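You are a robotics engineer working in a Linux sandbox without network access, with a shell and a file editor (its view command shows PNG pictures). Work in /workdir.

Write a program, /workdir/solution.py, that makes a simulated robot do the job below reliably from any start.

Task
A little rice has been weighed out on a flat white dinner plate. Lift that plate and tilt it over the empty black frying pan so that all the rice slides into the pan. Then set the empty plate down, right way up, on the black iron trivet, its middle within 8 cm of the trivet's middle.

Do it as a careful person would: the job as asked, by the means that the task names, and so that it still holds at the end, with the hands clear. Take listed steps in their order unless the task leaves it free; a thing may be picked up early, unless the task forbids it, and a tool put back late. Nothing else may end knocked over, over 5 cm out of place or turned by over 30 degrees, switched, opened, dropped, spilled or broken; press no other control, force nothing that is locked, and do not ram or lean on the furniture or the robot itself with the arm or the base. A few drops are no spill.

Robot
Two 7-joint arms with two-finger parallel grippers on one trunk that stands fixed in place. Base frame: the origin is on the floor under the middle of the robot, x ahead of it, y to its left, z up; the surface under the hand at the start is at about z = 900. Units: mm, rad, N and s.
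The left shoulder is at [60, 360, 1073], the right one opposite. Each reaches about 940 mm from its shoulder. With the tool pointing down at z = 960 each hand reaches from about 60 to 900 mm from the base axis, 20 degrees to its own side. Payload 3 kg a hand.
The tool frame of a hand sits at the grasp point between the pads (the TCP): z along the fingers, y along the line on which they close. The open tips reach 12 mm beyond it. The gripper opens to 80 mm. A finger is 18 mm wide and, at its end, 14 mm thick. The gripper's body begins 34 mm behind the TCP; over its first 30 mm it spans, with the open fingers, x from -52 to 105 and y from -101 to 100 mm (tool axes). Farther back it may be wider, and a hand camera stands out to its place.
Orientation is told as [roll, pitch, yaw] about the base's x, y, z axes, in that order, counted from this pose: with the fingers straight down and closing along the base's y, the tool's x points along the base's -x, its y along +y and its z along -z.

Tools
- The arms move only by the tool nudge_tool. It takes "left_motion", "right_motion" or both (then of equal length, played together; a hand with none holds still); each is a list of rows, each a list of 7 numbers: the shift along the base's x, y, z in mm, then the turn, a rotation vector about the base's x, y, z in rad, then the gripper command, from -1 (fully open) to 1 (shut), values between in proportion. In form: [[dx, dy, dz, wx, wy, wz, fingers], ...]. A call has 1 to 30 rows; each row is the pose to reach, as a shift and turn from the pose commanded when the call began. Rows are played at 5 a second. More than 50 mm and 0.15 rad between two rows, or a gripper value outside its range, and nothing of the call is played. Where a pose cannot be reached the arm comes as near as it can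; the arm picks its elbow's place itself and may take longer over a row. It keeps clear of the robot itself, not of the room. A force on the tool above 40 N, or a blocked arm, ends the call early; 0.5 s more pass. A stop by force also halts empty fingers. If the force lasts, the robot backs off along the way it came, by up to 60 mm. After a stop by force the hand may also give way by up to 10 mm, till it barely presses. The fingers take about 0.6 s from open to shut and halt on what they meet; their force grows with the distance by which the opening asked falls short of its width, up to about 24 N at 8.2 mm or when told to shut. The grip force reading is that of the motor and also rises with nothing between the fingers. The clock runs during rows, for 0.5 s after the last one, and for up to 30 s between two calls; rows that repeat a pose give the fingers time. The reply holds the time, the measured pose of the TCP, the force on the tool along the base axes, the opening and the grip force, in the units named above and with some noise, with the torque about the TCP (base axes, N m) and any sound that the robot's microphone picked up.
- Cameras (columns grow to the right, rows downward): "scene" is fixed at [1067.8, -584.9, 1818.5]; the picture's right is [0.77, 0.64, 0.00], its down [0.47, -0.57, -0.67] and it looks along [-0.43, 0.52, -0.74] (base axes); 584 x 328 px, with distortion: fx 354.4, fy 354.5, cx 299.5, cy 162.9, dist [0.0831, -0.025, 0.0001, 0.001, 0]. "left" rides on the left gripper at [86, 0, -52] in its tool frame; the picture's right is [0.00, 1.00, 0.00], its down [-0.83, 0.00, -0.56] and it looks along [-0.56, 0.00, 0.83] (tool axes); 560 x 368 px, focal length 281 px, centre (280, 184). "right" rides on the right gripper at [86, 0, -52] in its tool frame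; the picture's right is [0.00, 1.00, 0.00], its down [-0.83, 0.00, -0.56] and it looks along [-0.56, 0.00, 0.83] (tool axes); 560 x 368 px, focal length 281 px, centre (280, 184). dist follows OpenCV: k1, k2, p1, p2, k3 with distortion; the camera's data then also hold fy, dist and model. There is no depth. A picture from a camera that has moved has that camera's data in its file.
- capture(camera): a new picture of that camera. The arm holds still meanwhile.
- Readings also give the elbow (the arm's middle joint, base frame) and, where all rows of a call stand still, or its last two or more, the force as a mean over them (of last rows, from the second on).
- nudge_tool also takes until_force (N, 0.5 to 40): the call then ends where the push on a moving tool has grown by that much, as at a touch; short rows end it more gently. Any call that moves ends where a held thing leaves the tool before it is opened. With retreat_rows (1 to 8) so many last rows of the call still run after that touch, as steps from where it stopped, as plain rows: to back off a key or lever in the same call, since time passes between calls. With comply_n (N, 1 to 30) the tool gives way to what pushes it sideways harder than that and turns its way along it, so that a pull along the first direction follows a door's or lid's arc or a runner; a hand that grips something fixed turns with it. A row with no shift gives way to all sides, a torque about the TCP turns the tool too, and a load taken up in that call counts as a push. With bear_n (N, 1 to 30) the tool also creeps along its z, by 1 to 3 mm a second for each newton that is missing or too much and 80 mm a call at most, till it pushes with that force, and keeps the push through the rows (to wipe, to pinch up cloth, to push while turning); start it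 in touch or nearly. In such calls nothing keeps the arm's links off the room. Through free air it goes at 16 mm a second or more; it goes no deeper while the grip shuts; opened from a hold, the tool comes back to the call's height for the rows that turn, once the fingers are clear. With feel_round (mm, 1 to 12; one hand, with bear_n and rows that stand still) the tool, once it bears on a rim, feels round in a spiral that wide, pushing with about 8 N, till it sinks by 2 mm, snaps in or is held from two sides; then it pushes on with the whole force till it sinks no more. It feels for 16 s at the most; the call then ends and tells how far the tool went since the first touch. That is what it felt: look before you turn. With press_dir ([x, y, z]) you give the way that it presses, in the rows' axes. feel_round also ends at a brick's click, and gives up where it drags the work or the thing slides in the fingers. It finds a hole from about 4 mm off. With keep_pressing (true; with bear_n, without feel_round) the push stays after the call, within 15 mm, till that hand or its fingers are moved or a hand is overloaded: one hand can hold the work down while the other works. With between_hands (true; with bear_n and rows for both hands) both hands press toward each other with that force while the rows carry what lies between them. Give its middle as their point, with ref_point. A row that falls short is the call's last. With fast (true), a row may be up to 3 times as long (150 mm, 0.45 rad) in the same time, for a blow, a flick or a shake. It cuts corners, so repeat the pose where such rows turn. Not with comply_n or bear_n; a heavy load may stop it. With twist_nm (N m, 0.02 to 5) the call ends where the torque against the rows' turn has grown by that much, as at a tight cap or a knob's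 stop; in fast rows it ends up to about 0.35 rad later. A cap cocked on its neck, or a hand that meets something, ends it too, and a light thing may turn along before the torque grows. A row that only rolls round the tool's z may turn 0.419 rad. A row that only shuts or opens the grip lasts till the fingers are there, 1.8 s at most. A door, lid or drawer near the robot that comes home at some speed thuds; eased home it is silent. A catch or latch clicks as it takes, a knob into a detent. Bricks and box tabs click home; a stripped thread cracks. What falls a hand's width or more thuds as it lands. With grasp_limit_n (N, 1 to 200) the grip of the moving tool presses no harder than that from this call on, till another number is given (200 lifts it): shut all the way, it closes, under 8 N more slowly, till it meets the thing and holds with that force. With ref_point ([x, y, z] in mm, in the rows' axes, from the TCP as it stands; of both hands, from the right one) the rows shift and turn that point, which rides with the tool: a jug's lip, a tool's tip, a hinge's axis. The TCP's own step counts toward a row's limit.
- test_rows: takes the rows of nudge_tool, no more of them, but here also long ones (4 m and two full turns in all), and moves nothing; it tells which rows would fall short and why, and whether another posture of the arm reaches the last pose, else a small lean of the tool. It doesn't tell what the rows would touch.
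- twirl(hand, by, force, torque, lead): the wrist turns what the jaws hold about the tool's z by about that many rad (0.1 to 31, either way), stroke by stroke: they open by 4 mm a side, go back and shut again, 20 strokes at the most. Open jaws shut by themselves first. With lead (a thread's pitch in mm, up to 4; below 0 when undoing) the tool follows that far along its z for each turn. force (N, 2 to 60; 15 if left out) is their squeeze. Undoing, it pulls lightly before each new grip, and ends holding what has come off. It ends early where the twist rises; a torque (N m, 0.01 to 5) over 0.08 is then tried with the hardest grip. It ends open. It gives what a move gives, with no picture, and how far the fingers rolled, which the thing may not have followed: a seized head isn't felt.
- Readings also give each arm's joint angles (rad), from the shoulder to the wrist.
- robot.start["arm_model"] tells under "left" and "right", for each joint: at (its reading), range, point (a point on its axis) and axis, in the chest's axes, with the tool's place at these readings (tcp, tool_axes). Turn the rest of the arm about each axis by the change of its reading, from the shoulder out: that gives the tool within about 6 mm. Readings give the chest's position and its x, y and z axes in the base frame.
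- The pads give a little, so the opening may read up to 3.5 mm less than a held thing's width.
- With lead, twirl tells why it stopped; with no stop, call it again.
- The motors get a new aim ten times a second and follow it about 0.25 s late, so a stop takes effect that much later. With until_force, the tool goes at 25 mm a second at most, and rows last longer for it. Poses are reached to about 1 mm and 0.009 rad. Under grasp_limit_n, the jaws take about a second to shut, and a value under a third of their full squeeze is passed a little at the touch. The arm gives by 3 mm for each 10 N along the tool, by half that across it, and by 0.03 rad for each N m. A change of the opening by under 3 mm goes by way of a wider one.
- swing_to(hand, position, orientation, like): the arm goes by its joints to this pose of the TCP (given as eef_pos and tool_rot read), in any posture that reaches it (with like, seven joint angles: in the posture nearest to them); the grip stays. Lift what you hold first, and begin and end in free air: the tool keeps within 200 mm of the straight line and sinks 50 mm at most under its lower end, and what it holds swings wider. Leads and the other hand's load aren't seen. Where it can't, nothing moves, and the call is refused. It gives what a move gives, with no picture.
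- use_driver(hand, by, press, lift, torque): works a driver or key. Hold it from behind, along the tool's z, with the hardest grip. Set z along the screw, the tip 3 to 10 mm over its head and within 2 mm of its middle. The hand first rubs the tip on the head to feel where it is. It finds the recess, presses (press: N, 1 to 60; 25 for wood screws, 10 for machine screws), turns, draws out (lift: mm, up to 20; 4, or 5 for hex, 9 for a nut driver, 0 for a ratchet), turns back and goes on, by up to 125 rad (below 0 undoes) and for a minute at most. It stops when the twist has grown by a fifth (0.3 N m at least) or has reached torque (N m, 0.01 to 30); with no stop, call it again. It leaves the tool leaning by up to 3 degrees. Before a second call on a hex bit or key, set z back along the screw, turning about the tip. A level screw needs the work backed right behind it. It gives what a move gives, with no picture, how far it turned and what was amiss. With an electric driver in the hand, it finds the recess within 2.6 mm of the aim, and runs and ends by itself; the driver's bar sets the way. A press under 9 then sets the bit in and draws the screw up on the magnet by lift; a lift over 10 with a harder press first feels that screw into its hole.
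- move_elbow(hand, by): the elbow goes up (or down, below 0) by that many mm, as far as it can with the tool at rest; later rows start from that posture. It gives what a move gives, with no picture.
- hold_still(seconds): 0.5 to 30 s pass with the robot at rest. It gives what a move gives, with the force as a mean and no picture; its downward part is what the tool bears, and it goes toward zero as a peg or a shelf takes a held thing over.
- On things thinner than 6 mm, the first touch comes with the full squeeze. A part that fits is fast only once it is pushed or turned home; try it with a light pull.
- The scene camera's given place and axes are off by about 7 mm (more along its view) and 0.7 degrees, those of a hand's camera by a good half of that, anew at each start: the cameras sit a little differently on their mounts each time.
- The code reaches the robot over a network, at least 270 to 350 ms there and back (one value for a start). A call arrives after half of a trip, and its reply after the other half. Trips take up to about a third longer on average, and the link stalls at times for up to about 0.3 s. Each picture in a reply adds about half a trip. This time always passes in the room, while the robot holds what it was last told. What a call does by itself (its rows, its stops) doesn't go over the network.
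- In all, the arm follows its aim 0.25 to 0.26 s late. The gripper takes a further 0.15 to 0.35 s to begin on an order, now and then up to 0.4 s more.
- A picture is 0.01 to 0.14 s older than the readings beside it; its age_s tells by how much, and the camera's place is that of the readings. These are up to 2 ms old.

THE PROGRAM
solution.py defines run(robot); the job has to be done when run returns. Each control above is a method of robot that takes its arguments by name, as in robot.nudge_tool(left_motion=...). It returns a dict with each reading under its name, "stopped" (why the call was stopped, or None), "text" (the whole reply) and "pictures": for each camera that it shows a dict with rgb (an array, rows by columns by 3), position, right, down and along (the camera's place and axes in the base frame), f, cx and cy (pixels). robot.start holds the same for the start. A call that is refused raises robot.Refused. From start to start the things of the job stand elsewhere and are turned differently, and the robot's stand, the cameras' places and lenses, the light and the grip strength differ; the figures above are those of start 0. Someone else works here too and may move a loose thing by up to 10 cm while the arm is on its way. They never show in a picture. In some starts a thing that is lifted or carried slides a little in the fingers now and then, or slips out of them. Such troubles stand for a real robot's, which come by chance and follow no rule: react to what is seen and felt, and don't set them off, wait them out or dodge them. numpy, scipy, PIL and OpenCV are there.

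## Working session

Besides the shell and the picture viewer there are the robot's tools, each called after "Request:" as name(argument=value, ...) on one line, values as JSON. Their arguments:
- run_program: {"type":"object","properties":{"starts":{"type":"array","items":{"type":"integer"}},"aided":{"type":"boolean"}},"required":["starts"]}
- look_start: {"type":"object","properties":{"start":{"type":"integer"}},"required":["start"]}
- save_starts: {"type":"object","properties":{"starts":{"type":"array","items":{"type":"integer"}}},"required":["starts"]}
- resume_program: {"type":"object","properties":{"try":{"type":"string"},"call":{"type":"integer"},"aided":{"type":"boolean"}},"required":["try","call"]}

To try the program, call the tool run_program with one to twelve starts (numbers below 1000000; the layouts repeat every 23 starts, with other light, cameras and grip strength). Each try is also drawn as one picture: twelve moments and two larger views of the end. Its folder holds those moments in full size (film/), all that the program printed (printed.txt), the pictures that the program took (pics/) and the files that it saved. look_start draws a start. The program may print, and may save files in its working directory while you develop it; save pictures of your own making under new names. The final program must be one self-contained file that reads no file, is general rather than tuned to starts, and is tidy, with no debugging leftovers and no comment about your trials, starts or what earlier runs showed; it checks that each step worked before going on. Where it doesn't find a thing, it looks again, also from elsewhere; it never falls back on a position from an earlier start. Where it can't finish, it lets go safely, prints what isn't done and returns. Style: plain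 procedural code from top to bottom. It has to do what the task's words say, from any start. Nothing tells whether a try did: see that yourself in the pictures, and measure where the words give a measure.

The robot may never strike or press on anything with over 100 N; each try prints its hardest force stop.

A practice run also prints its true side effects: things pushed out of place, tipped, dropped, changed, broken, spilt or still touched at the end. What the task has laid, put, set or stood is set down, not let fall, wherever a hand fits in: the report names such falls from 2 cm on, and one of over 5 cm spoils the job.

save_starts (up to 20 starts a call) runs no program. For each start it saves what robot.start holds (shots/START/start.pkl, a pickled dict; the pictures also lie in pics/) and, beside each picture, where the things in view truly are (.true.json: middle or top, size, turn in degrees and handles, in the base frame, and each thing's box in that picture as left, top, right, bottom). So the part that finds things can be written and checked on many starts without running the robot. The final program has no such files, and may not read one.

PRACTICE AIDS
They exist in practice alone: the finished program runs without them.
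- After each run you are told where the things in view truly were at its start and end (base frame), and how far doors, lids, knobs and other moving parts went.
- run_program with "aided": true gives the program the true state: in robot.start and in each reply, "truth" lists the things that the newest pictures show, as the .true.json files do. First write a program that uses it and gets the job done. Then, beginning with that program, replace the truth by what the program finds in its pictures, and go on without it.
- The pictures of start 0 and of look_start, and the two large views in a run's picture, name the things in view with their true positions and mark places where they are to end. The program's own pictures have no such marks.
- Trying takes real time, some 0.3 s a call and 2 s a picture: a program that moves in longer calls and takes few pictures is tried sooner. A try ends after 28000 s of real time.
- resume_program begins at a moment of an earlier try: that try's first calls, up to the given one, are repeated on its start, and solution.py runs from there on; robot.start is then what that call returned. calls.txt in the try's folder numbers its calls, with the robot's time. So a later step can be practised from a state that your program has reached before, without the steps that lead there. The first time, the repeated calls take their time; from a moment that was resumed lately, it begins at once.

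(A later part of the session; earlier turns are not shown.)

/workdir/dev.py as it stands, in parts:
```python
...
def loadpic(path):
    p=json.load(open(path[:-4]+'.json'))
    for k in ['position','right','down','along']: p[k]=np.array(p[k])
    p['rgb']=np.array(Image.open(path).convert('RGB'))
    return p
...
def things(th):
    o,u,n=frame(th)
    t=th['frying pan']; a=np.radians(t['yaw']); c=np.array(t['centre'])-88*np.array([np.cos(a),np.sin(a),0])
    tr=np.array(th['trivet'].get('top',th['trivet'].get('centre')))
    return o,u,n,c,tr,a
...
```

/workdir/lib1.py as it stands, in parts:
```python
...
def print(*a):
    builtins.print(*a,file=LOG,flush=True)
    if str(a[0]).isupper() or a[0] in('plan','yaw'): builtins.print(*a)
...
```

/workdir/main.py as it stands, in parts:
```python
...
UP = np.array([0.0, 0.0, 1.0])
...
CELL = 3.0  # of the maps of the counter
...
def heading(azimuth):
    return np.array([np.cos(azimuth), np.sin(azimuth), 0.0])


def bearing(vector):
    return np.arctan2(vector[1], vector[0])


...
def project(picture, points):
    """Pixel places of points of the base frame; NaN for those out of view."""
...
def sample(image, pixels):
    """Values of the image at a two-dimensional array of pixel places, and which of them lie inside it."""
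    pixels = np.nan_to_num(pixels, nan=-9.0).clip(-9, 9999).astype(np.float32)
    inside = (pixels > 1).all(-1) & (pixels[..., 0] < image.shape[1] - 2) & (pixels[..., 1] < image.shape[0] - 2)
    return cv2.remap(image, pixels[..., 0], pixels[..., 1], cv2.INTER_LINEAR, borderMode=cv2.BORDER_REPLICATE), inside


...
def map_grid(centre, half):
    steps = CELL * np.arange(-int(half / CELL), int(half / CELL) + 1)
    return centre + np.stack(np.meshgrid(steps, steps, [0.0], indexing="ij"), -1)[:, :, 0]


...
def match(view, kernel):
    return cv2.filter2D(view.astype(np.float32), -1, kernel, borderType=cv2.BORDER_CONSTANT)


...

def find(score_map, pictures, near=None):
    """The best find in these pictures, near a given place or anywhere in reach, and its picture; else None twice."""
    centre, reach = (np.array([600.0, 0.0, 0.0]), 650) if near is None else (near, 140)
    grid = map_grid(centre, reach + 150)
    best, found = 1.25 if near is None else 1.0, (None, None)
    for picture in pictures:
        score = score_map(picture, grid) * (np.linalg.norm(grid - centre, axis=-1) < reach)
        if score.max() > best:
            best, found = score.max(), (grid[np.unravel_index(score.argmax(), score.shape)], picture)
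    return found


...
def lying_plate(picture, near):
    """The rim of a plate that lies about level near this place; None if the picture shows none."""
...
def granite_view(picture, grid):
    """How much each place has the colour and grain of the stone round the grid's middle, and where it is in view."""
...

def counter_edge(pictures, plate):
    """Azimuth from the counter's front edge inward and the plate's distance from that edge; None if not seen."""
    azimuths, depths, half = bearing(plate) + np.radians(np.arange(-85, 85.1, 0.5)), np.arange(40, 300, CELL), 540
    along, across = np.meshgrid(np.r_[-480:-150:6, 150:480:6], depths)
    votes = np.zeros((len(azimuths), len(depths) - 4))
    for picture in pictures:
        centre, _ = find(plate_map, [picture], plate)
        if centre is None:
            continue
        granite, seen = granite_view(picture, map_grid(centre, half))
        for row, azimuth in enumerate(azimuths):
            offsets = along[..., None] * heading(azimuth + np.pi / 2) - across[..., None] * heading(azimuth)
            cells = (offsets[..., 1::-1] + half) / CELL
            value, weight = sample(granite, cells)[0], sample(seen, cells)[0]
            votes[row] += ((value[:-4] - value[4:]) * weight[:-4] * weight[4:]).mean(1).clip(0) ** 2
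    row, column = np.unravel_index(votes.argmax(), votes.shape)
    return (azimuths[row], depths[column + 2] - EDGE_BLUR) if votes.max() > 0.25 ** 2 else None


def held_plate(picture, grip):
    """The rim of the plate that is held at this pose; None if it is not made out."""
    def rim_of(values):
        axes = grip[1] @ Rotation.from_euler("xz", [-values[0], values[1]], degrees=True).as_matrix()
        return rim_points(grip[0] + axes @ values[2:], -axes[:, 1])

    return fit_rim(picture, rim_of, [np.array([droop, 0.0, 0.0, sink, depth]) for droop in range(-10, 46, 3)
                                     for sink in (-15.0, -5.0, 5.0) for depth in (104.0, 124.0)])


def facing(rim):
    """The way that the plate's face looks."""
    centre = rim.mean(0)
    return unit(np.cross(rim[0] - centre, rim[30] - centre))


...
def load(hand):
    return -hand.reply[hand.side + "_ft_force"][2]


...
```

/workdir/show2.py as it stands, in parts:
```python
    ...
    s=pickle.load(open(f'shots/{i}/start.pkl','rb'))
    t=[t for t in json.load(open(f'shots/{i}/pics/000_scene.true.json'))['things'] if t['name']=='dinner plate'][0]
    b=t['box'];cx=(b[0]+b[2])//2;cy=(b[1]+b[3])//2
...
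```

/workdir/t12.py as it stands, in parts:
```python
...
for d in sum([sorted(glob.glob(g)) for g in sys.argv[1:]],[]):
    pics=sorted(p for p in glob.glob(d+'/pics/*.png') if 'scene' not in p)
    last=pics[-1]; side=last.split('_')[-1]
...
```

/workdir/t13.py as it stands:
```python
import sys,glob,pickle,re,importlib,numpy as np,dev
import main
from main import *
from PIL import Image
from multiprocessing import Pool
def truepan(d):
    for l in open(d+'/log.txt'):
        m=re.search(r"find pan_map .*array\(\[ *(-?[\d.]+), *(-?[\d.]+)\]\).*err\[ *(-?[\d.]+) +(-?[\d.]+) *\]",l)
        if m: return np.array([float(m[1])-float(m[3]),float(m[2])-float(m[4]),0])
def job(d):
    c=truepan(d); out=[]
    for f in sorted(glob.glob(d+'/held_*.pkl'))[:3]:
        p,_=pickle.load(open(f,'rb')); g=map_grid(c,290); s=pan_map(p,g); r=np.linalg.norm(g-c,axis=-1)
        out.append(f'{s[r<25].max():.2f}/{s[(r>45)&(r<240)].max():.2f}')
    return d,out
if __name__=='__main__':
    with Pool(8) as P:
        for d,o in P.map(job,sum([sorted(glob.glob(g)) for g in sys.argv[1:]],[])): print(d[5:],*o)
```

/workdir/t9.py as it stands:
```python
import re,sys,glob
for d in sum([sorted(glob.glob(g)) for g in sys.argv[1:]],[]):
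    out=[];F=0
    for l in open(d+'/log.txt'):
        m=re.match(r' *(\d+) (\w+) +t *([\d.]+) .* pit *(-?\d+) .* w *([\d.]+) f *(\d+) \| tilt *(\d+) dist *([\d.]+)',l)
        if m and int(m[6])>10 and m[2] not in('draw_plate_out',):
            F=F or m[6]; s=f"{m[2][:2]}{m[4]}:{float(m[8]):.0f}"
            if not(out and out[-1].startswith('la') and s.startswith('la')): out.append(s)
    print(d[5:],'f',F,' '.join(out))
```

```bash
cd /workdir && python3 t9.py 'runs/026_*'; for s in 110 109 103; do echo == $s; grep -E "edge \(|lying" runs/026_start$s/log.txt; sed -n '/RICE/,$p' runs/026_start$s/log.txt | grep -v "test:\|plate_map\|withdraw" | cut -c1-150; done
```

```text
026_start100 f 30 gr4:101 ta-3:102 ta-6:102 go-6:105 go-6:106 po45:108 po104:108 po104:109 po25:114 se25:115 se25:114 la5:114 se7:115 se8:115
026_start103 f 30 gr4:100 ta-3:100 ta-6:100 go-6:100 go-6:100 po45:100 po104:100 po104:102 po25:105 se25:108 se25:107 la5:108 se25:109 la5:108 se7:109 se7:109
026_start109 f 32 gr4:102 ta-3:103 ta-6:102 go-6:107 go-6:107 po45:108 po100:108 po100:116 po25:123 se25:123 se25:122 la5:123 se24:124 la5:124 se7:125 se7:125 se7:125 se7:125
026_start110 f 29 gr4:103 ta-3:103 ta-6:104 go-6:106 go-6:107 po45:106 po104:107 po104:108 po25:108 se25:108 se25:108 la5:108 se25:108 la5:109 se25:109 la5:109 se24:109 la4:109 se7:110 se7:110 se7:110 se7:110
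== 110
      edge (np.float64(-46.4), np.float64(122.0))
      lying (array([707.5,  74.5, 941.7]), 'tilt', 0, 'err[ 8.5 -4.5]')
      edge (np.float64(-46.5), np.float64(122.0))
      lying (array([904.6, 269.6, 942.4]), 'tilt', 0, 'err[ 8.6 -4.4]')
      RICE False
      find trivet_map ['030_right', '031_scene'] (array([918., 255.]), '031_scene') err[  8. -17.]
 32 set_on_trivet    t 72.0 [ 658.  156. 1159.] pit  25 Fz -5.8 T-0.57 w 5.1 f 29 | tilt 22 dist 108.4 side  2
      LANDING -46 edge -113
 34 set_on_trivet    t 75.5 [ 883.  292. 1148.] pit  25 Fz -5.9 T-0.58 w 5.3 f 29 | tilt 22 dist 108.2 side  3
      find trivet_map ['035_left', '036_right', '037_scene'] (array([918., 255.]), '037_scene') err[  8. -17.]
 38 land_plate       t 80.1 [ 855.  321. 1018.] pit   5 Fz -5.8 T-0.65 w 6.3 f 29 | tilt  6 dist 108.2 side  3
 39 land_plate       t 82.4 [850. 326. 996.] pit   5 Fz -3.5 T-0.81 w 6.5 f 29 | tilt  7 dist 108.4 side  2 stopped in row 7 (left hand): the force on
 40 land_plate       t 86.2 [ 882.  292. 1148.] pit  25 Fz -6.8 T-0.55 w 6.8 f 29 | tilt 27 dist 108.3 side  2
      LANDING -46 edge -113
 42 set_on_trivet    t 88.5 [ 877.  298. 1148.] pit  25 Fz -5.7 T-0.55 w 6.8 f 29 | tilt 27 dist 108.3 side  2
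      find trivet_map ['043_left', '044_right', '045_scene'] (array([918., 255.]), '045_scene') err[  8. -17.]
 46 land_plate       t 93.0 [ 849.  328. 1018.] pit   5 Fz -6.2 T-0.67 w 7.0 f 29 | tilt  8 dist 108.6 side  2
 47 land_plate       t 95.2 [845. 332. 997.] pit   5 Fz -4.0 T-0.74 w 7.1 f 29 | tilt  8 dist 108.4 side  2 stopped in row 7 (left hand): the force on
 48 land_plate       t 99.1 [ 876.  299. 1149.] pit  25 Fz -7.0 T-0.55 w 7.1 f 29 | tilt 28 dist 109.2 side  2
      LANDING -46 edge -113
 50 set_on_trivet    t101.2 [ 869.  306. 1149.] pit  25 Fz -5.7 T-0.52 w 7.1 f 29 | tilt 28 dist 108.7 side  3
      find trivet_map ['051_left', '052_right', '053_scene'] (array([918., 255.]), '053_scene') err[  8. -17.]
 54 land_plate       t105.7 [ 840.  335. 1020.] pit   5 Fz -7.1 T-0.67 w 7.0 f 29 | tilt  9 dist 109.2 side  3
 55 land_plate       t108.0 [835. 342. 992.] pit   6 Fz -1.9 T-1.38 w 7.7 f 29 | tilt 11 dist 108.1 side  2 stopped in row 8 (left hand): the force on
 56 land_plate       t111.8 [ 870.  304. 1151.] pit  24 Fz -6.1 T-0.56 w 7.8 f 29 | tilt 29 dist 108.9 side  2
      LANDING -46 edge -113
 58 set_on_trivet    t114.0 [ 864.  312. 1151.] pit  24 Fz -5.6 T-0.57 w 7.8 f 29 | tilt 29 dist 109.0 side  2
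      find trivet_map ['059_left', '060_right', '061_scene'] (array([918., 255.]), '061_scene') err[  8. -17.]
 62 land_plate       t118.5 [ 836.  342. 1020.] pit   4 Fz -5.9 T-0.59 w 7.7 f 30 | tilt  9 dist 108.6 side  2
 63 land_plate       t122.3 [823. 356. 949.] pit   6 Fz -4.9 T-0.49 w 5.6 f 29 | tilt  3 dist 109.8 side  3
 64 settle           t124.8 [822. 355. 937.] pit   7 Fz -3.5 T-0.58 w 3.4 f 29 | tilt  1 dist 109.9 side  2 stopped in row 8 (left hand): the force on
 65 settle           t126.2 [822. 355. 938.] pit   7 Fz -4.5 T-0.59 w 3.4 f 29 | tilt  1 dist 109.9 side  2
 66 settle           t127.7 [822. 356. 937.] pit   7 Fz -2.8 T-0.53 w 3.3 f 28 | tilt  1 dist 110.0 side  2 stopped in row 3 (left hand): the force on
 67 settle           t129.2 [822. 356. 937.] pit   7 Fz  0.0 T-0.41 w 3.3 f 29 | tilt  1 dist 110.1 side  2
 72 plate_on_trivet  t139.5 [ 723.  332. 1189.] pit  45 Fz -0.7 T-0.02 w79.2 f  0 | tilt  0 dist 316.3 side-85
      lying (array([904.6, 269.6, 942.4]), 'tilt', 0, 'err[ 8.6 -4.4]')
== 109
      edge (np.float64(-45.2), np.float64(143.0))
      lying (array([703.,  78., 941.]), 'tilt', 0, 'err[ 4. -1.]')
      edge (np.float64(-45.2), np.float64(134.0))
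      lying (array([915. , 273.5, 943.5]), 'tilt', 1, 'err[ 4.  -0.5]')
      RICE False
      find trivet_map ['032_right', '033_scene'] (array([927., 264.]), '032_right') err[  3. -11.]
 34 set_on_trivet    t 71.5 [ 650.  170. 1159.] pit  25 Fz -5.7 T-0.64 w 4.2 f 32 | tilt 24 dist 122.6 side  4
      LANDING -45 edge -130
 36 set_on_trivet    t 75.9 [ 875.  315. 1149.] pit  25 Fz -5.6 T-0.66 w 4.3 f 32 | tilt 24 dist 122.5 side  4
      find trivet_map ['037_left', '038_right', '039_scene'] (array([930., 273.]), '037_left') err[ 6. -2.]
 40 land_plate       t 80.8 [ 847.  345. 1019.] pit   5 Fz -5.8 T-0.71 w 5.8 f 32 | tilt  9 dist 123.2 side  4
 41 land_plate       t 83.7 [840. 352. 990.] pit   7 Fz -5.9 T-0.71 w 7.5 f 32 | tilt 15 dist 123.9 side  3 stopped in row 9 (left hand): the force on
 42 land_plate       t 87.5 [ 874.  316. 1150.] pit  24 Fz -6.0 T-0.59 w 6.6 f 32 | tilt 31 dist 124.1 side  3
      LANDING -45 edge -130
 44 set_on_trivet    t 89.8 [ 867.  323. 1150.] pit  24 Fz -6.3 T-0.65 w 6.5 f 32 | tilt 31 dist 124.2 side  3
      find trivet_map ['045_left', '046_right', '047_scene'] (array([930., 273.]), '045_left') err[ 6. -2.]
 48 land_plate       t 94.7 [ 840.  350. 1021.] pit   5 Fz -6.2 T-0.69 w 6.5 f 32 | tilt 11 dist 124.2 side  3
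 49 land_plate       t 98.7 [824. 365. 949.] pit   6 Fz -4.8 T-0.49 w 3.2 f 32 | tilt  2 dist 124.7 side  3
 50 settle           t101.0 [826. 365. 940.] pit   7 Fz -3.4 T-0.61 w 1.8 f 33 | tilt  1 dist 124.9 side  3 stopped in row 7 (left hand): the force on
 51 settle           t102.5 [826. 365. 940.] pit   7 Fz -3.9 T-0.59 w 2.2 f 32 | tilt  1 dist 124.8 side  3
 52 settle           t103.9 [826. 365. 940.] pit   7 Fz -2.8 T-0.53 w 1.8 f 32 | tilt  1 dist 124.9 side  3 stopped in row 3 (left hand): the force on
 53 settle           t105.4 [826. 365. 940.] pit   7 Fz -2.0 T-0.54 w 1.8 f 32 | tilt  1 dist 124.9 side  3
 58 plate_on_trivet  t115.4 [ 728.  336. 1188.] pit  45 Fz -0.6 T 0.04 w79.2 f  0 | tilt  0 dist 322.5 side-86
      lying (array([915. , 273.5, 943.5]), 'tilt', 1, 'err[ 4.  -0.5]')
== 103
      edge (np.float64(-46.3), np.float64(131.0))
      lying (array([665.9, 115. , 938. ]), 'tilt', 0, 'err[ 2.9 -0. ]')
      edge (np.float64(-46.7), np.float64(131.0))
      lying (array([873.9, 321.9, 942.6]), 'tilt', 0, 'err[1.9 0.9]')
      RICE False
      find trivet_map ['030_right', '031_scene'] (array([888., 309.]), '031_scene') err[ 6. -8.]
 32 set_on_trivet    t 68.6 [ 615.  205. 1159.] pit  25 Fz -6.2 T-0.54 w 5.1 f 29 | tilt 23 dist 107.9 side  2
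      LANDING -46 edge -129
 34 set_on_trivet    t 73.0 [ 848.  351. 1150.] pit  25 Fz -6.5 T-0.59 w 5.1 f 29 | tilt 23 dist 107.2 side  2
      find trivet_map ['035_left', '036_right', '037_scene'] (array([885., 318.]), '035_left') err[3. 1.]
 38 land_plate       t 77.5 [ 820.  380. 1020.] pit   5 Fz -5.0 T-0.60 w 6.1 f 29 | tilt  5 dist 107.8 side  2
 39 land_plate       t 79.8 [816. 385. 996.] pit   5 Fz -2.7 T-0.83 w 7.8 f 29 | tilt 10 dist 108.0 side  4 stopped in row 8 (left hand): the force on
 40 land_plate       t 83.7 [ 847.  351. 1147.] pit  25 Fz -5.7 T-0.58 w 5.2 f 29 | tilt 22 dist 108.3 side  3
      LANDING -46 edge -129
 42 set_on_trivet    t 85.8 [ 840.  358. 1148.] pit  25 Fz -5.9 T-0.62 w 5.2 f 29 | tilt 23 dist 108.7 side  4
      find trivet_map ['043_left', '044_right', '045_scene'] (array([885., 318.]), '043_left') err[3. 1.]
 46 land_plate       t 90.5 [ 813.  388. 1019.] pit   5 Fz -6.0 T-0.65 w 6.0 f 29 | tilt  5 dist 108.3 side  4
 47 land_plate       t 94.4 [799. 402. 948.] pit   7 Fz -5.7 T-0.45 w 5.2 f 30 | tilt  3 dist 108.8 side  3
 48 settle           t 96.8 [799. 402. 938.] pit   7 Fz -2.6 T-0.56 w 3.5 f 29 | tilt  0 dist 108.7 side  4 stopped in row 8 (left hand): the force on
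 49 settle           t 99.0 [799. 402. 938.] pit   7 Fz -1.9 T-0.50 w 3.5 f 30 | tilt  0 dist 108.7 side  4
 54 plate_on_trivet  t108.9 [ 692.  383. 1190.] pit  45 Fz  0.5 T-0.01 w80.1 f  0 | tilt  0 dist 322.0 side-87
      lying (array([873.9, 321.9, 942.6]), 'tilt', 0, 'err[1.9 0.9]')
```

```bash
cd /workdir && cat > t18.py <<'E'
from t13 import *
import json
def pics_of(d):
    ps=sorted(glob.glob(d+'/pics/*.png')); return [(p.split('/')[-1][:-4],dev.loadpic(p)) for p in ps[:6]]
def trueplate(d):
    for l in open(d+'/log.txt'):
        m=re.search(r"find plate_map .*array\(\[ *(-?[\d.]+), *(-?[\d.]+)\]\).*err\[ *(-?[\d.]+) +(-?[\d.]+) *\]",l)
        if m: return np.array([float(m[1])-float(m[3]),float(m[2])-float(m[4]),0])
if __name__=='__main__':
  rows_=[]
  for d in sys.argv[1:]:
    c=trueplate(d); row=[]; n=heading(np.radians(-45)); u=heading(np.radians(45))
    for nm,p in pics_of(d):
        cen,_=find(plate_map,[p],c); e=counter_edge([p],c)
        print(d[5:],nm,None if cen is None else (cen-c)[:2].round(), e and (round(np.degrees(e[0]),1),e[1]))
        if cen is None or nm in('000_left','000_right','000_scene'): continue
        U,N=np.meshgrid(np.arange(480,-480,-1.6),np.arange(-40,-260,-1.6)); P=cen+U[...,None]*u+N[...,None]*n
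        rgb=sample(p['rgb'].astype(np.float32),project(p,P+900*UP))[0]
        g,seen=granite_view(p,map_grid(cen,540)); gv=sample(g,((P-cen)[...,1::-1]+540)/CELL)[0]
        rgb=(rgb*2.2).clip(0,255); rgb[62,::6]=(0,255,0); gv=np.repeat(gv[...,None]*255,3,2); gv[62,::6]=(0,255,0)
        row.append(np.vstack([rgb,gv]))
    rows_.append(np.hstack(row+[row[0]*0]*(3-len(row))))
  Image.fromarray(np.vstack(rows_).astype(np.uint8)).save('m0.png')
E
python3 t18.py runs/026_start110 runs/026_start109 runs/026_start103 runs/022_start41; grep -h "LANDING" runs/019_*/log.txt runs/022_*/log.txt | tr -s ' ' | tr '\n' ';'
```

```text
026_start110 000_left [ 0. -3.] (np.float64(-44.6), np.float64(134.0))
026_start110 000_right [ 0. -3.] None
026_start110 000_scene [  0. -18.] (np.float64(-46.6), np.float64(125.0))
026_start110 005_right [9. 3.] None
026_start110 006_scene [  0. -18.] (np.float64(-46.6), np.float64(125.0))
026_start110 007_left [ 9. -6.] None
026_start109 000_left [3. 0.] (np.float64(-44.6), np.float64(140.0))
026_start109 000_right [-9. -3.] None
026_start109 000_scene [21.  0.] None
026_start109 005_right [ -9. -18.] (np.float64(-45.1), np.float64(134.0))
026_start109 006_scene [21.  0.] (np.float64(-45.6), np.float64(152.0))
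026_start109 007_left [3. 0.] (np.float64(-44.6), np.float64(140.0))
026_start103 000_left [3. 3.] (np.float64(-44.7), np.float64(143.0))
026_start103 000_right [-3.  3.] None
026_start103 000_scene [6. 6.] (np.float64(-46.7), np.float64(131.0))
026_start103 005_right [-6. -6.] None
026_start103 006_scene [6. 6.] (np.float64(-46.7), np.float64(131.0))
026_start103 007_left [0. 0.] (np.float64(-47.7), np.float64(152.0))
022_start41 000_left [3. 3.] (np.float64(-45.1), np.float64(140.0))
022_start41 000_right [-9. -6.] None
022_start41 000_scene [6. 9.] (np.float64(-45.6), np.float64(143.0))
022_start41 005_right [ -3. -15.] (np.float64(-44.1), np.float64(140.0))
022_start41 006_scene [6. 9.] None
022_start41 007_left [0. 0.] (np.float64(-47.1), np.float64(152.0))
 LANDING -45 edge -139; LANDING -44 edge -139; LANDING -45 edge -137; LANDING -46 edge -142; LANDING -44 edge -143; LANDING -44 edge -137; LANDING -45 edge -147; LANDING -45 edge -128; LANDING -45 edge -145; LANDING -45 edge -140; LANDING -44 edge -145; LANDING -45 edge -128; LANDING -31 edge -132; LANDING -45 edge -123; LANDING -46 edge -132; LANDING -45 edge -138; LANDING -45 edge -137; LANDING -44 edge -135; LANDING -45 edge -141; LANDING 16 edge -132;
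```

View /workdir/m0.png

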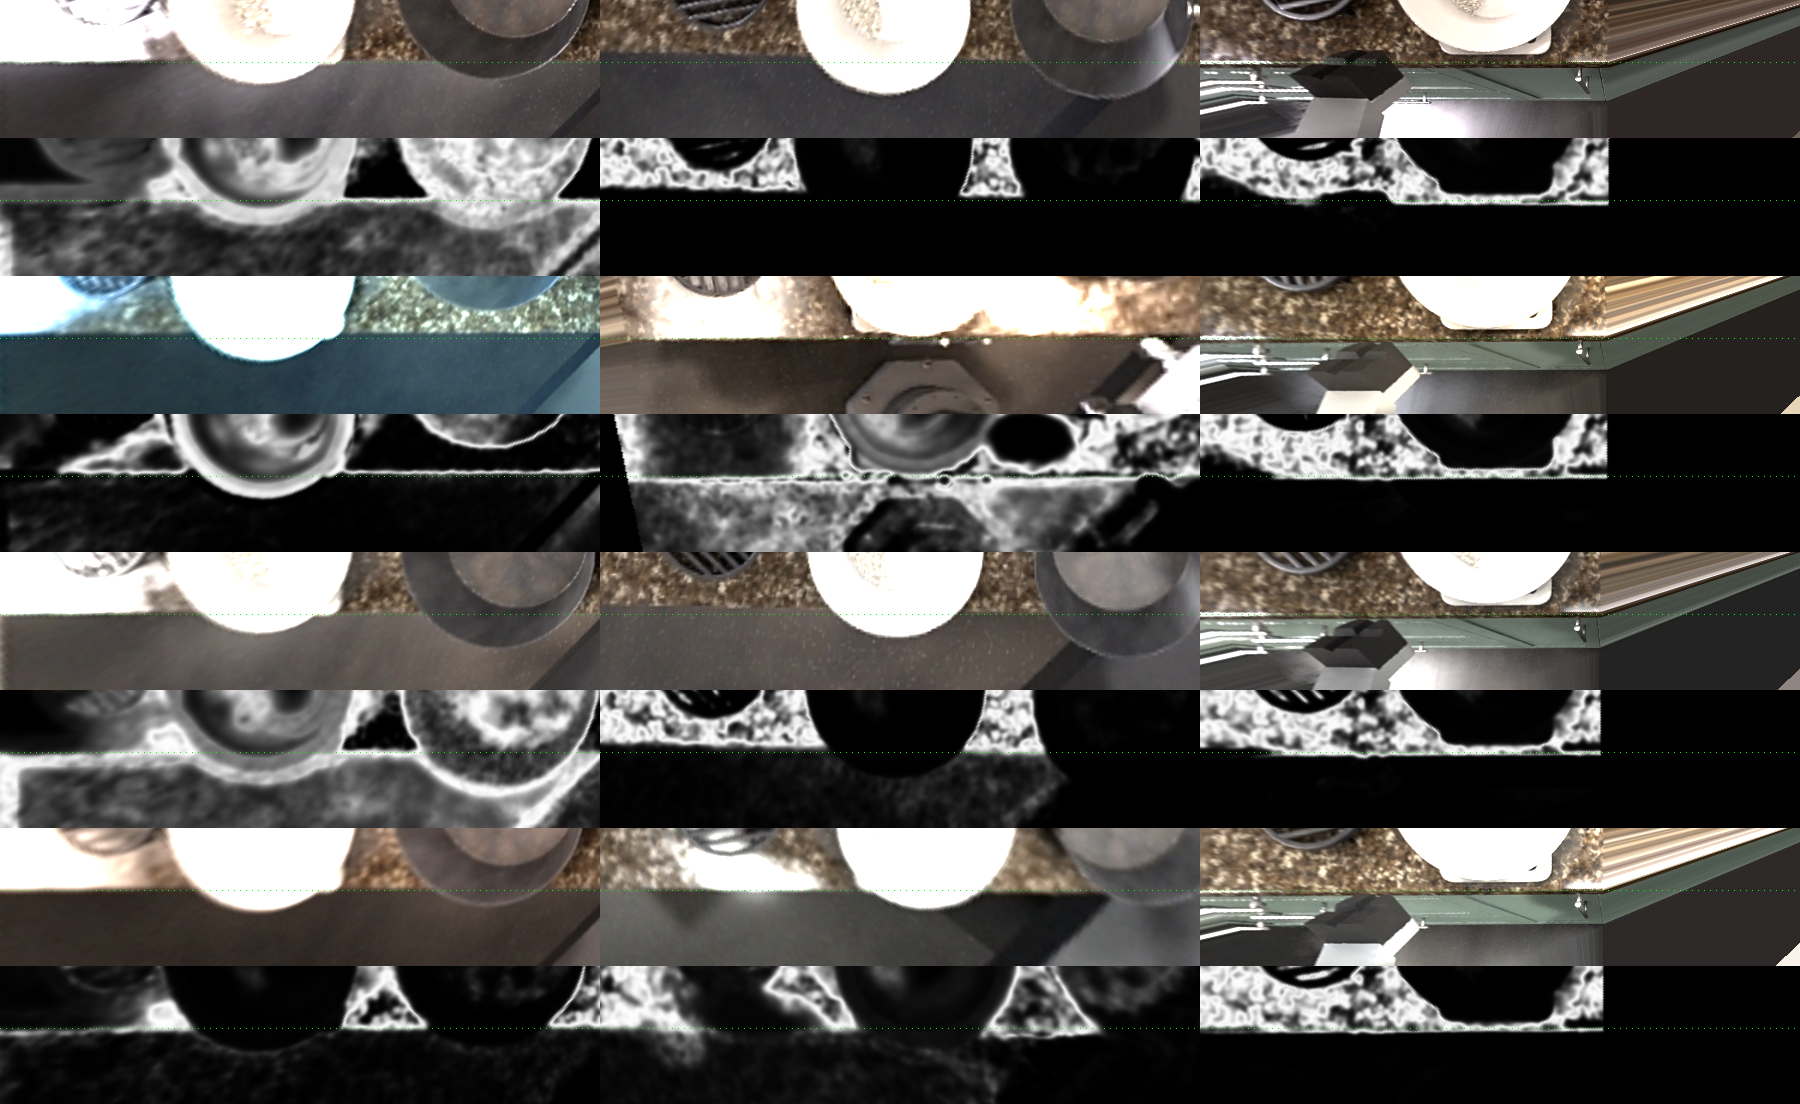

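```bash
cd /workdir && cat > t19.py <<'E'
from t18 import *
src=open('main.py').read(); a=src.index('def counter_edge'); b=src.index('def held_plate')
code=src[a:b].replace('np.r_[-480:-150:6, 150:480:6]','np.arange(-480,480,6)').replace('if votes.max() > 0.25 ** 2 else None','+ (np.sqrt(votes.max()),)').replace('def counter_edge','def edge2'); exec(code)
def job(d):
    c=trueplate(d); P=pics_of(d); az=0 if abs(c[0]-588)<4 else -45
    close=P[5][1]; rim=lying_plate(close,c)
    if rim is None: return None
    m=rim.mean(0)*[1,1,0]; e=edge2([close],m); e0=edge2([p for _,p in P[:3]],c); n=heading(np.radians(az))
    cen,_=find(plate_map,[close],m)
    return np.degrees(e[0])-az, e[1], e[2], (m-c)@n-e[1], (cen-c)@n-e[1], np.degrees(e0[0])-az, e0[2]
def job2(k):
    s,th=dev.load(k); o,u,n,c,tr,a=dev.things(th); e=edge2(list(s['pictures'].values()),o); e1=counter_edge(list(s['pictures'].values()),o)
    return np.degrees(e[0]-bearing(n)),e[2],np.degrees(e1[0]-bearing(n))
if __name__=='__main__':
    ds=[d for g in('runs/018_*','runs/019_*','runs/021_*','runs/022_*','runs/026_*') for d in sorted(glob.glob(g))]
    with Pool(8) as P: A=np.array([r for r in P.map(job,ds) if r]); B=np.array(P.map(job2,list(range(40))+list(range(200,240))))
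    np.set_printoptions(precision=2,suppress=True,linewidth=170)
    for j,nm in enumerate('az dist vote edge_rim edge_map az0 vote0'.split()): print(nm,len(A),A[:,j].mean().round(2),A[:,j].std().round(2),np.sort(A[:,j])[[0,1,2,-3,-2,-1]])
    for j,nm in enumerate('survey_az vote old_az'.split()): print(nm,B[:,j].mean().round(2),B[:,j].std().round(2),np.sort(B[:,j])[[0,1,2,-3,-2,-1]])
E
python3 t19.py
```

```text
az 38 -0.66 0.71 [-2.2  -2.01 -1.99  0.35  0.35  0.44]
dist 38 141.74 4.44 [134. 137. 137. 146. 146. 164.]
vote 38 0.4 0.05 [0.3  0.31 0.32 0.46 0.46 0.47]
edge_rim 38 -140.55 4.95 [-158.09 -147.44 -145.28 -131.2  -130.77 -129.4 ]
edge_map 38 -139.49 4.37 [-145.62 -144.6  -144.41 -131.52 -130.77 -125.79]
az0 38 0.05 0.53 [-1.19 -1.1  -0.66  0.84  0.95  1.11]
vote0 38 0.55 0.09 [0.27 0.41 0.42 0.69 0.7  0.78]
survey_az -0.05 0.42 [-1.6  -1.19 -0.66  0.8   0.84  0.84]
vote 0.56 0.08 [0.27 0.39 0.41 0.71 0.72 0.72]
old_az 0.08 0.59 [-1.69 -1.6  -0.66  0.95  1.34  1.45]
```

```bash
cd /workdir && cat > t20.py <<'E'
import re,glob,numpy as np
R=[]
for d in sorted(glob.glob('runs/01[6-9]_*')+glob.glob('runs/02[0-9]_*')):
    try: L=open(d+'/log.txt').read().split('\n')
    except: continue
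    for i,l in enumerate(L):
        m=re.match(r' *(\d+) (\w+) +t *([\d.]+) .* pit *(-?\d+) Fz *(-?[\d.]+) T *(-?[\d.]+) w *([\d.]+) f *(\d+) \| tilt *(\d+) dist *([\d.]+)',l)
        if m and m[2] in('go_over_pan','take_plate','check_level') and int(m[4])<-3 and float(m[10])<150:
            h=re.match(r' +HELD \((-?\d+), (\d+)',L[i+1]); 
            R.append((d,float(m[5]),float(m[6]),float(m[7]),int(m[8]),int(m[9]),float(m[10]),int(h[1]) if h else np.nan,int(h[2]) if h else np.nan))
A=np.array([r[1:] for r in R]); print(len(A))
np.set_printoptions(precision=3,suppress=True,linewidth=170)
for lo,hi in((98,103),(103,106),(106,110),(110,115),(115,120),(120,150)):
    s=(A[:,5]>=lo)&(A[:,5]<hi)
    if s.any(): print(lo,hi,s.sum(),'T',A[s,1].mean().round(3),A[s,1].std().round(3),'F',A[s,0].mean().round(2),'w',np.percentile(A[s,2],[0,50,100]),'droop',np.nanpercentile(A[s,6],[0,50,100]),'seen depth',np.nanpercentile(A[s,7],[0,10,50,90,100]))
for r in R:
    if r[6]>109.5: print(r)
E
python3 t20.py; grep -m3 -n "mean" runs/0[01]*/printed.txt 2>/dev/null | head -5 | cut -c1-250; grep -rn -m1 "mean" runs/00[1-5]*/*.txt | head -3 | cut -c1-300
```

```text
182
98 103 119 T -0.618 0.025 F -6.22 w [ 6.4  7.7 10.4] droop [-17. -14.  -9.] seen depth [ 62.   89.  101.  131.6 173. ]
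103 106 9 T -0.647 0.021 F -6.24 w [5.3 6.3 7.5] droop [-15.  -12.5  -6. ] seen depth [ 94.   96.1 101.  124.3 146. ]
106 110 38 T -0.665 0.026 F -6.04 w [ 3.1 10.4 15.4] droop [-15.    4.5  11. ] seen depth [ 90.   96.7 107.5 119.3 132. ]
110 115 9 T -0.674 0.032 F -4.71 w [ 3.   4.7 15.5] droop [-12.  -8.  11.] seen depth [105.  105.6 112.  116.  116. ]
115 120 1 T -0.72 0.0 F -6.5 w [10.6 10.6 10.6] droop [nan nan nan] seen depth [nan nan nan nan nan]
120 150 6 T -0.318 0.139 F -2.55 w [ 7.  9. 11.] droop [nan nan nan] seen depth [nan nan nan nan nan]
('runs/017_start17', -6.0, -0.61, 9.4, 24, 42, 133.8, nan, nan)
('runs/017_start7', -5.6, -0.65, 13.7, 23, 14, 109.7, nan, nan)
('runs/018_start16', -6.5, -0.72, 10.6, 30, 9, 116.6, nan, nan)
('runs/018_start17', -0.6, -0.34, 11.0, 25, 34, 135.7, nan, nan)
('runs/018_start17', -2.8, -0.29, 9.8, 25, 35, 136.3, nan, nan)
('runs/018_start17', -2.7, -0.25, 8.6, 25, 35, 137.0, nan, nan)
('runs/018_start17', -1.6, -0.18, 7.4, 25, 35, 138.0, nan, nan)
('runs/018_start17', -1.6, -0.24, 7.0, 25, 34, 138.5, nan, nan)
('runs/020_start33', -5.7, -0.68, 4.7, 40, 8, 113.4, -8, 116)
('runs/020_start33', -6.8, -0.67, 4.6, 40, 8, 113.5, -8, 115)
('runs/020_start33', -6.3, -0.72, 4.7, 40, 9, 113.5, -9, 116)
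('runs/021_start31', -6.1, -0.6, 15.5, 15, 19, 110.4, nan, nan)
('runs/021_start31', -5.6, -0.67, 11.7, 28, 10, 111.5, 11, 106)
('runs/021_start31', -5.9, -0.71, 11.7, 27, 10, 111.8, 11, 108)
('runs/021_start33', -6.0, -0.7, 4.3, 40, 11, 109.9, -11, 127)
('runs/021_start33', -6.1, -0.66, 3.9, 40, 12, 110.3, -12, 112)
('runs/021_start33', -5.4, -0.68, 3.1, 40, 14, 109.7, -14, 112)
('runs/021_start37', 0.7, -0.69, 3.0, 43, 13, 110.7, -12, 105)
('runs/021_start37', -0.6, -0.67, 3.0, 43, 13, 110.7, nan, nan)
numpy/lib/_nanfunctions_impl.py:1406: RuntimeWarning: All-NaN slice encountered
  return _nanquantile_unchecked(
```

```bash
cd /workdir && python3 - <<'E'
import pickle,glob,dev,numpy as np
from main import *
fs=sorted(glob.glob('runs/026_start100/held_*.pkl'))
for f,n in zip(fs,['024','028','030','038']):
    p0,pose=pickle.load(open(f,'rb')); p=dev.loadpic(f'runs/025_start100/pics/{n}_right.png'); 
    out=[]
    for q in (p0,dict(p,position=p0['position'])):
        rim=held_plate(q,pose); az=bearing(pose[1][:,0])+np.pi/2
        out.append(None if rim is None else (round(np.degrees(np.arcsin(facing(rim)@heading(az)))),((rim.mean(0)-pose[0])@pose[1]).round()))
    print(n,out)
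E
grep -E "take_plate|go_over|pour_rice|set_on|grip_deep" runs/026_start100/log.txt runs/026_start109/log.txt runs/022_start43/log.txt runs/022_start45/log.txt| cut -d: -f2 | cut -c1-130
```

```text
024 [(-14, array([ 20., -29., 126.])), (2, array([  7.,  13., 128.]))]
028 [(-9, array([-11.,  -8., 100.])), (5, array([ -2.,  18., 127.]))]
030 [(-8, array([-7., -8., 94.])), (7, array([ -7.,  24., 112.]))]
038 [(21, array([ -7.,  -4., 105.])), (38, array([ -6.,  34., 120.]))]
 13 grip_deep        t 26.6 [605. 287. 944.] pit  12 Fz  0.0 T 0.00 w17.9 f  0 | tilt  0 dist 109.0 side  6
 14 grip_deep        t 28.0 [606. 286. 936.] pit   3 Fz  0.3 T-0.02 w17.9 f  0 | tilt  0 dist 107.0 side  6
 15 grip_deep        t 30.1 [619. 274. 934.] pit   3 Fz  0.3 T 0.03 w17.9 f  0 | tilt  0 dist  98.9 side  5
 16 grip_deep        t 32.4 [619. 274. 933.] pit   4 Fz -0.8 T-0.64 w 7.3 f 30 | tilt  4 dist 101.3 side  4
 17 take_plate       t 35.2 [619. 273. 973.] pit  -3 Fz -5.9 T-0.61 w 7.3 f 30 | tilt 11 dist 101.7 side  4
 18 take_plate       t 37.8 [ 619.  274. 1041.] pit  -6 Fz -5.3 T-0.64 w 7.3 f 30 | tilt 14 dist 101.5 side  4
 21 go_over_pan      t 41.9 [ 592.  157. 1042.] pit  -6 Fz -7.3 T-0.62 w 6.3 f 30 | tilt  9 dist 105.3 side  4
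 23 go_over_pan      t 45.6 [ 565.   40. 1042.] pit  -6 Fz -6.3 T-0.66 w 6.3 f 30 | tilt  8 dist 105.6 side  3
 25 pour_rice        t 50.4 [ 533.  -27. 1120.] pit  45 Fz -6.2 T-0.51 w 3.8 f 30 | tilt 37 dist 107.9 side  4
 26 pour_rice        t 57.1 [ 458. -184. 1178.] pit 104 Fz -6.1 T 0.10 w 3.4 f 29 | tilt 92 dist 108.2 side  4
 27 pour_rice        t 59.5 [ 458. -183. 1177.] pit 104 Fz -6.2 T 0.08 w 3.4 f 30 | tilt 91 dist 109.0 side  3
 28 pour_rice        t 63.9 [ 547.    3. 1155.] pit  25 Fz -6.2 T-0.61 w 4.0 f 30 | tilt 21 dist 114.5 side  3
 32 set_on_trivet    t 69.8 [ 651.  241. 1159.] pit  25 Fz -6.2 T-0.65 w 4.5 f 30 | tilt 23 dist 114.9 side  4
 34 set_on_trivet    t 74.5 [ 917.  449. 1149.] pit  25 Fz -7.2 T-0.55 w 5.1 f 30 | tilt 24 dist 114.5 side  3
 13 grip_deep        t 28.4 [604. 216. 943.] pit  12 Fz -0.5 T 0.02 w17.7 f  0 | tilt  0 dist 112.5 side  3
 14 grip_deep        t 29.8 [605. 215. 935.] pit   3 Fz  0.1 T 0.01 w17.7 f  0 | tilt  0 dist 110.3 side  4
 15 grip_deep        t 32.1 [614. 205. 934.] pit   3 Fz  0.3 T 0.00 w17.7 f  0 | tilt  0 dist 102.5 side  3 stopped in row 6 (left
 16 grip_deep        t 34.0 [614. 205. 933.] pit   4 Fz -0.4 T-0.62 w 6.6 f 32 | tilt  4 dist 102.2 side  4
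 17 take_plate       t 36.6 [615. 205. 973.] pit  -3 Fz -5.8 T-0.62 w 6.5 f 32 | tilt 11 dist 102.6 side  4
 18 take_plate       t 39.3 [ 615.  205. 1040.] pit  -6 Fz -6.2 T-0.67 w 6.5 f 32 | tilt 14 dist 102.1 side  4
 23 go_over_pan      t 44.3 [ 598.  132. 1042.] pit  -6 Fz -6.3 T-0.71 w 5.0 f 32 | tilt 10 dist 106.8 side  3
 25 go_over_pan      t 48.0 [ 583.   58. 1042.] pit  -6 Fz -6.3 T-0.72 w 5.1 f 32 | tilt  9 dist 107.3 side  4
 27 pour_rice        t 52.8 [ 563.  -15. 1118.] pit  45 Fz -6.1 T-0.49 w 3.6 f 32 | tilt 37 dist 107.8 side  3
 28 pour_rice        t 58.5 [ 520. -167. 1176.] pit 100 Fz -6.3 T 0.06 w 3.2 f 32 | tilt 89 dist 107.7 side  3
 29 pour_rice        t 61.1 [ 522. -167. 1177.] pit 100 Fz -6.0 T 0.05 w 2.2 f 32 | tilt 88 dist 116.0 side  3
 30 pour_rice        t 65.5 [ 571.   15. 1155.] pit  25 Fz -6.3 T-0.65 w 3.5 f 32 | tilt 22 dist 122.7 side  3
 34 set_on_trivet    t 71.5 [ 650.  170. 1159.] pit  25 Fz -5.7 T-0.64 w 4.2 f 32 | tilt 24 dist 122.6 side  4
 36 set_on_trivet    t 75.9 [ 875.  315. 1149.] pit  25 Fz -5.6 T-0.66 w 4.3 f 32 | tilt 24 dist 122.5 side  4
 44 set_on_trivet    t 89.8 [ 867.  323. 1150.] pit  24 Fz -6.3 T-0.65 w 6.5 f 32 | tilt 31 dist 124.2 side  3
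 13 grip_deep        t 28.2 [602. 212. 943.] pit  12 Fz  0.2 T-0.01 w18.2 f  0 | tilt  0 dist 107.5 side -1
 14 grip_deep        t 29.6 [604. 210. 934.] pit   3 Fz -0.4 T-0.00 w18.2 f  0 | tilt  0 dist 103.5 side -0
 15 grip_deep        t 31.7 [616. 198. 933.] pit   3 Fz  0.1 T 0.02 w18.2 f  0 | tilt  0 dist  99.4 side -2
 16 grip_deep        t 33.5 [615. 198. 933.] pit   4 Fz  1.3 T-0.43 w 9.6 f 25 | tilt  1 dist  99.8 side -2
 17 take_plate       t 36.1 [616. 198. 972.] pit  -3 Fz -7.1 T-0.64 w10.4 f 25 | tilt  7 dist  98.9 side -2
 18 take_plate       t 38.7 [ 616.  198. 1040.] pit  -6 Fz -6.7 T-0.59 w10.4 f 25 | tilt 10 dist  99.9 side -2
 24 go_over_pan      t 43.7 [ 573.   89. 1040.] pit  -6 Fz -5.0 T-0.68 w10.4 f 25 | tilt  9 dist  99.7 side -3
 26 go_over_pan      t 47.4 [ 531.  -20. 1041.] pit  -6 Fz -6.4 T-0.67 w10.3 f 25 | tilt  9 dist 100.5 side -2
 28 pour_rice        t 52.1 [ 510.  -92. 1118.] pit  45 Fz -5.5 T-0.43 w 6.4 f 25 | tilt 45 dist 109.2 side -2
 29 pour_rice        t 57.4 [ 471. -229. 1176.] pit  96 Fz -6.2 T 0.00 w 2.8 f 25 | tilt 86 dist 114.4 side -1
 30 pour_rice        t 60.1 [ 472. -228. 1175.] pit  96 Fz -6.2 T-0.02 w 2.5 f 25 | tilt 84 dist 116.1 side -1
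 31 pour_rice        t 64.3 [ 518.  -62. 1155.] pit  25 Fz -6.0 T-0.59 w 6.2 f 25 | tilt 29 dist 117.7 side  0
 35 set_on_trivet    t 70.0 [ 647.  166. 1158.] pit  25 Fz -6.5 T-0.53 w 7.0 f 25 | tilt 30 dist 117.6 side -0
 37 set_on_trivet    t 74.3 [ 836.  322. 1149.] pit  25 Fz -6.8 T-0.54 w 6.9 f 26 | tilt 30 dist 117.4 side -0
 13 grip_deep        t 28.9 [636. 240. 942.] pit  12 Fz -0.3 T 0.03 w18.0 f  0 | tilt  0 dist 111.8 side -2
 14 grip_deep        t 30.4 [638. 238. 935.] pit   3 Fz  0.5 T 0.01 w18.0 f  0 | tilt  0 dist 108.4 side -2
 15 grip_deep        t 32.4 [649. 227. 934.] pit   3 Fz -0.2 T 0.04 w18.0 f  0 | tilt  0 dist  99.1 side -2
 16 grip_deep        t 34.3 [649. 227. 934.] pit   4 Fz -0.2 T-0.55 w 8.9 f 24 | tilt  1 dist 100.7 side -2
 17 take_plate       t 36.9 [650. 226. 972.] pit  -3 Fz -6.4 T-0.68 w 9.9 f 23 | tilt  7 dist 107.6 side -1
 18 take_plate       t 39.6 [ 651.  227. 1039.] pit  -6 Fz -6.2 T-0.64 w10.5 f 24 | tilt  5 dist 107.8 side -1
 21 go_over_pan      t 44.0 [ 626.  148. 1040.] pit  -6 Fz -5.8 T-0.65 w10.4 f 24 | tilt  6 dist 107.8 side -1
 23 go_over_pan      t 47.8 [ 601.   70. 1042.] pit  -6 Fz -6.3 T-0.67 w10.4 f 24 | tilt  6 dist 107.7 side -1
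 25 pour_rice        t 52.6 [ 573.   -0. 1119.] pit  45 Fz -7.2 T-0.39 w 6.7 f 24 | tilt 46 dist 108.3 side -2
 26 pour_rice        t 58.5 [ 512. -163. 1176.] pit 104 Fz -5.7 T 0.07 w 3.1 f 24 | tilt 91 dist 109.5 side -1
 27 pour_rice        t 61.1 [ 512. -165. 1177.] pit 104 Fz -5.2 T 0.11 w 3.0 f 24 | tilt 91 dist 110.5 side -2
 28 pour_rice        t 65.7 [ 585.   28. 1156.] pit  25 Fz -5.1 T-0.59 w 7.0 f 24 | tilt 29 dist 112.3 side -1
 32 set_on_trivet    t 71.8 [ 682.  196. 1160.] pit  25 Fz -6.7 T-0.58 w 7.6 f 23 | tilt 31 dist 112.2 side -1
 34 set_on_trivet    t 75.8 [ 920.  376. 1149.] pit  25 Fz -6.4 T-0.56 w 7.9 f 24 | tilt 31 dist 111.4 side -2
```

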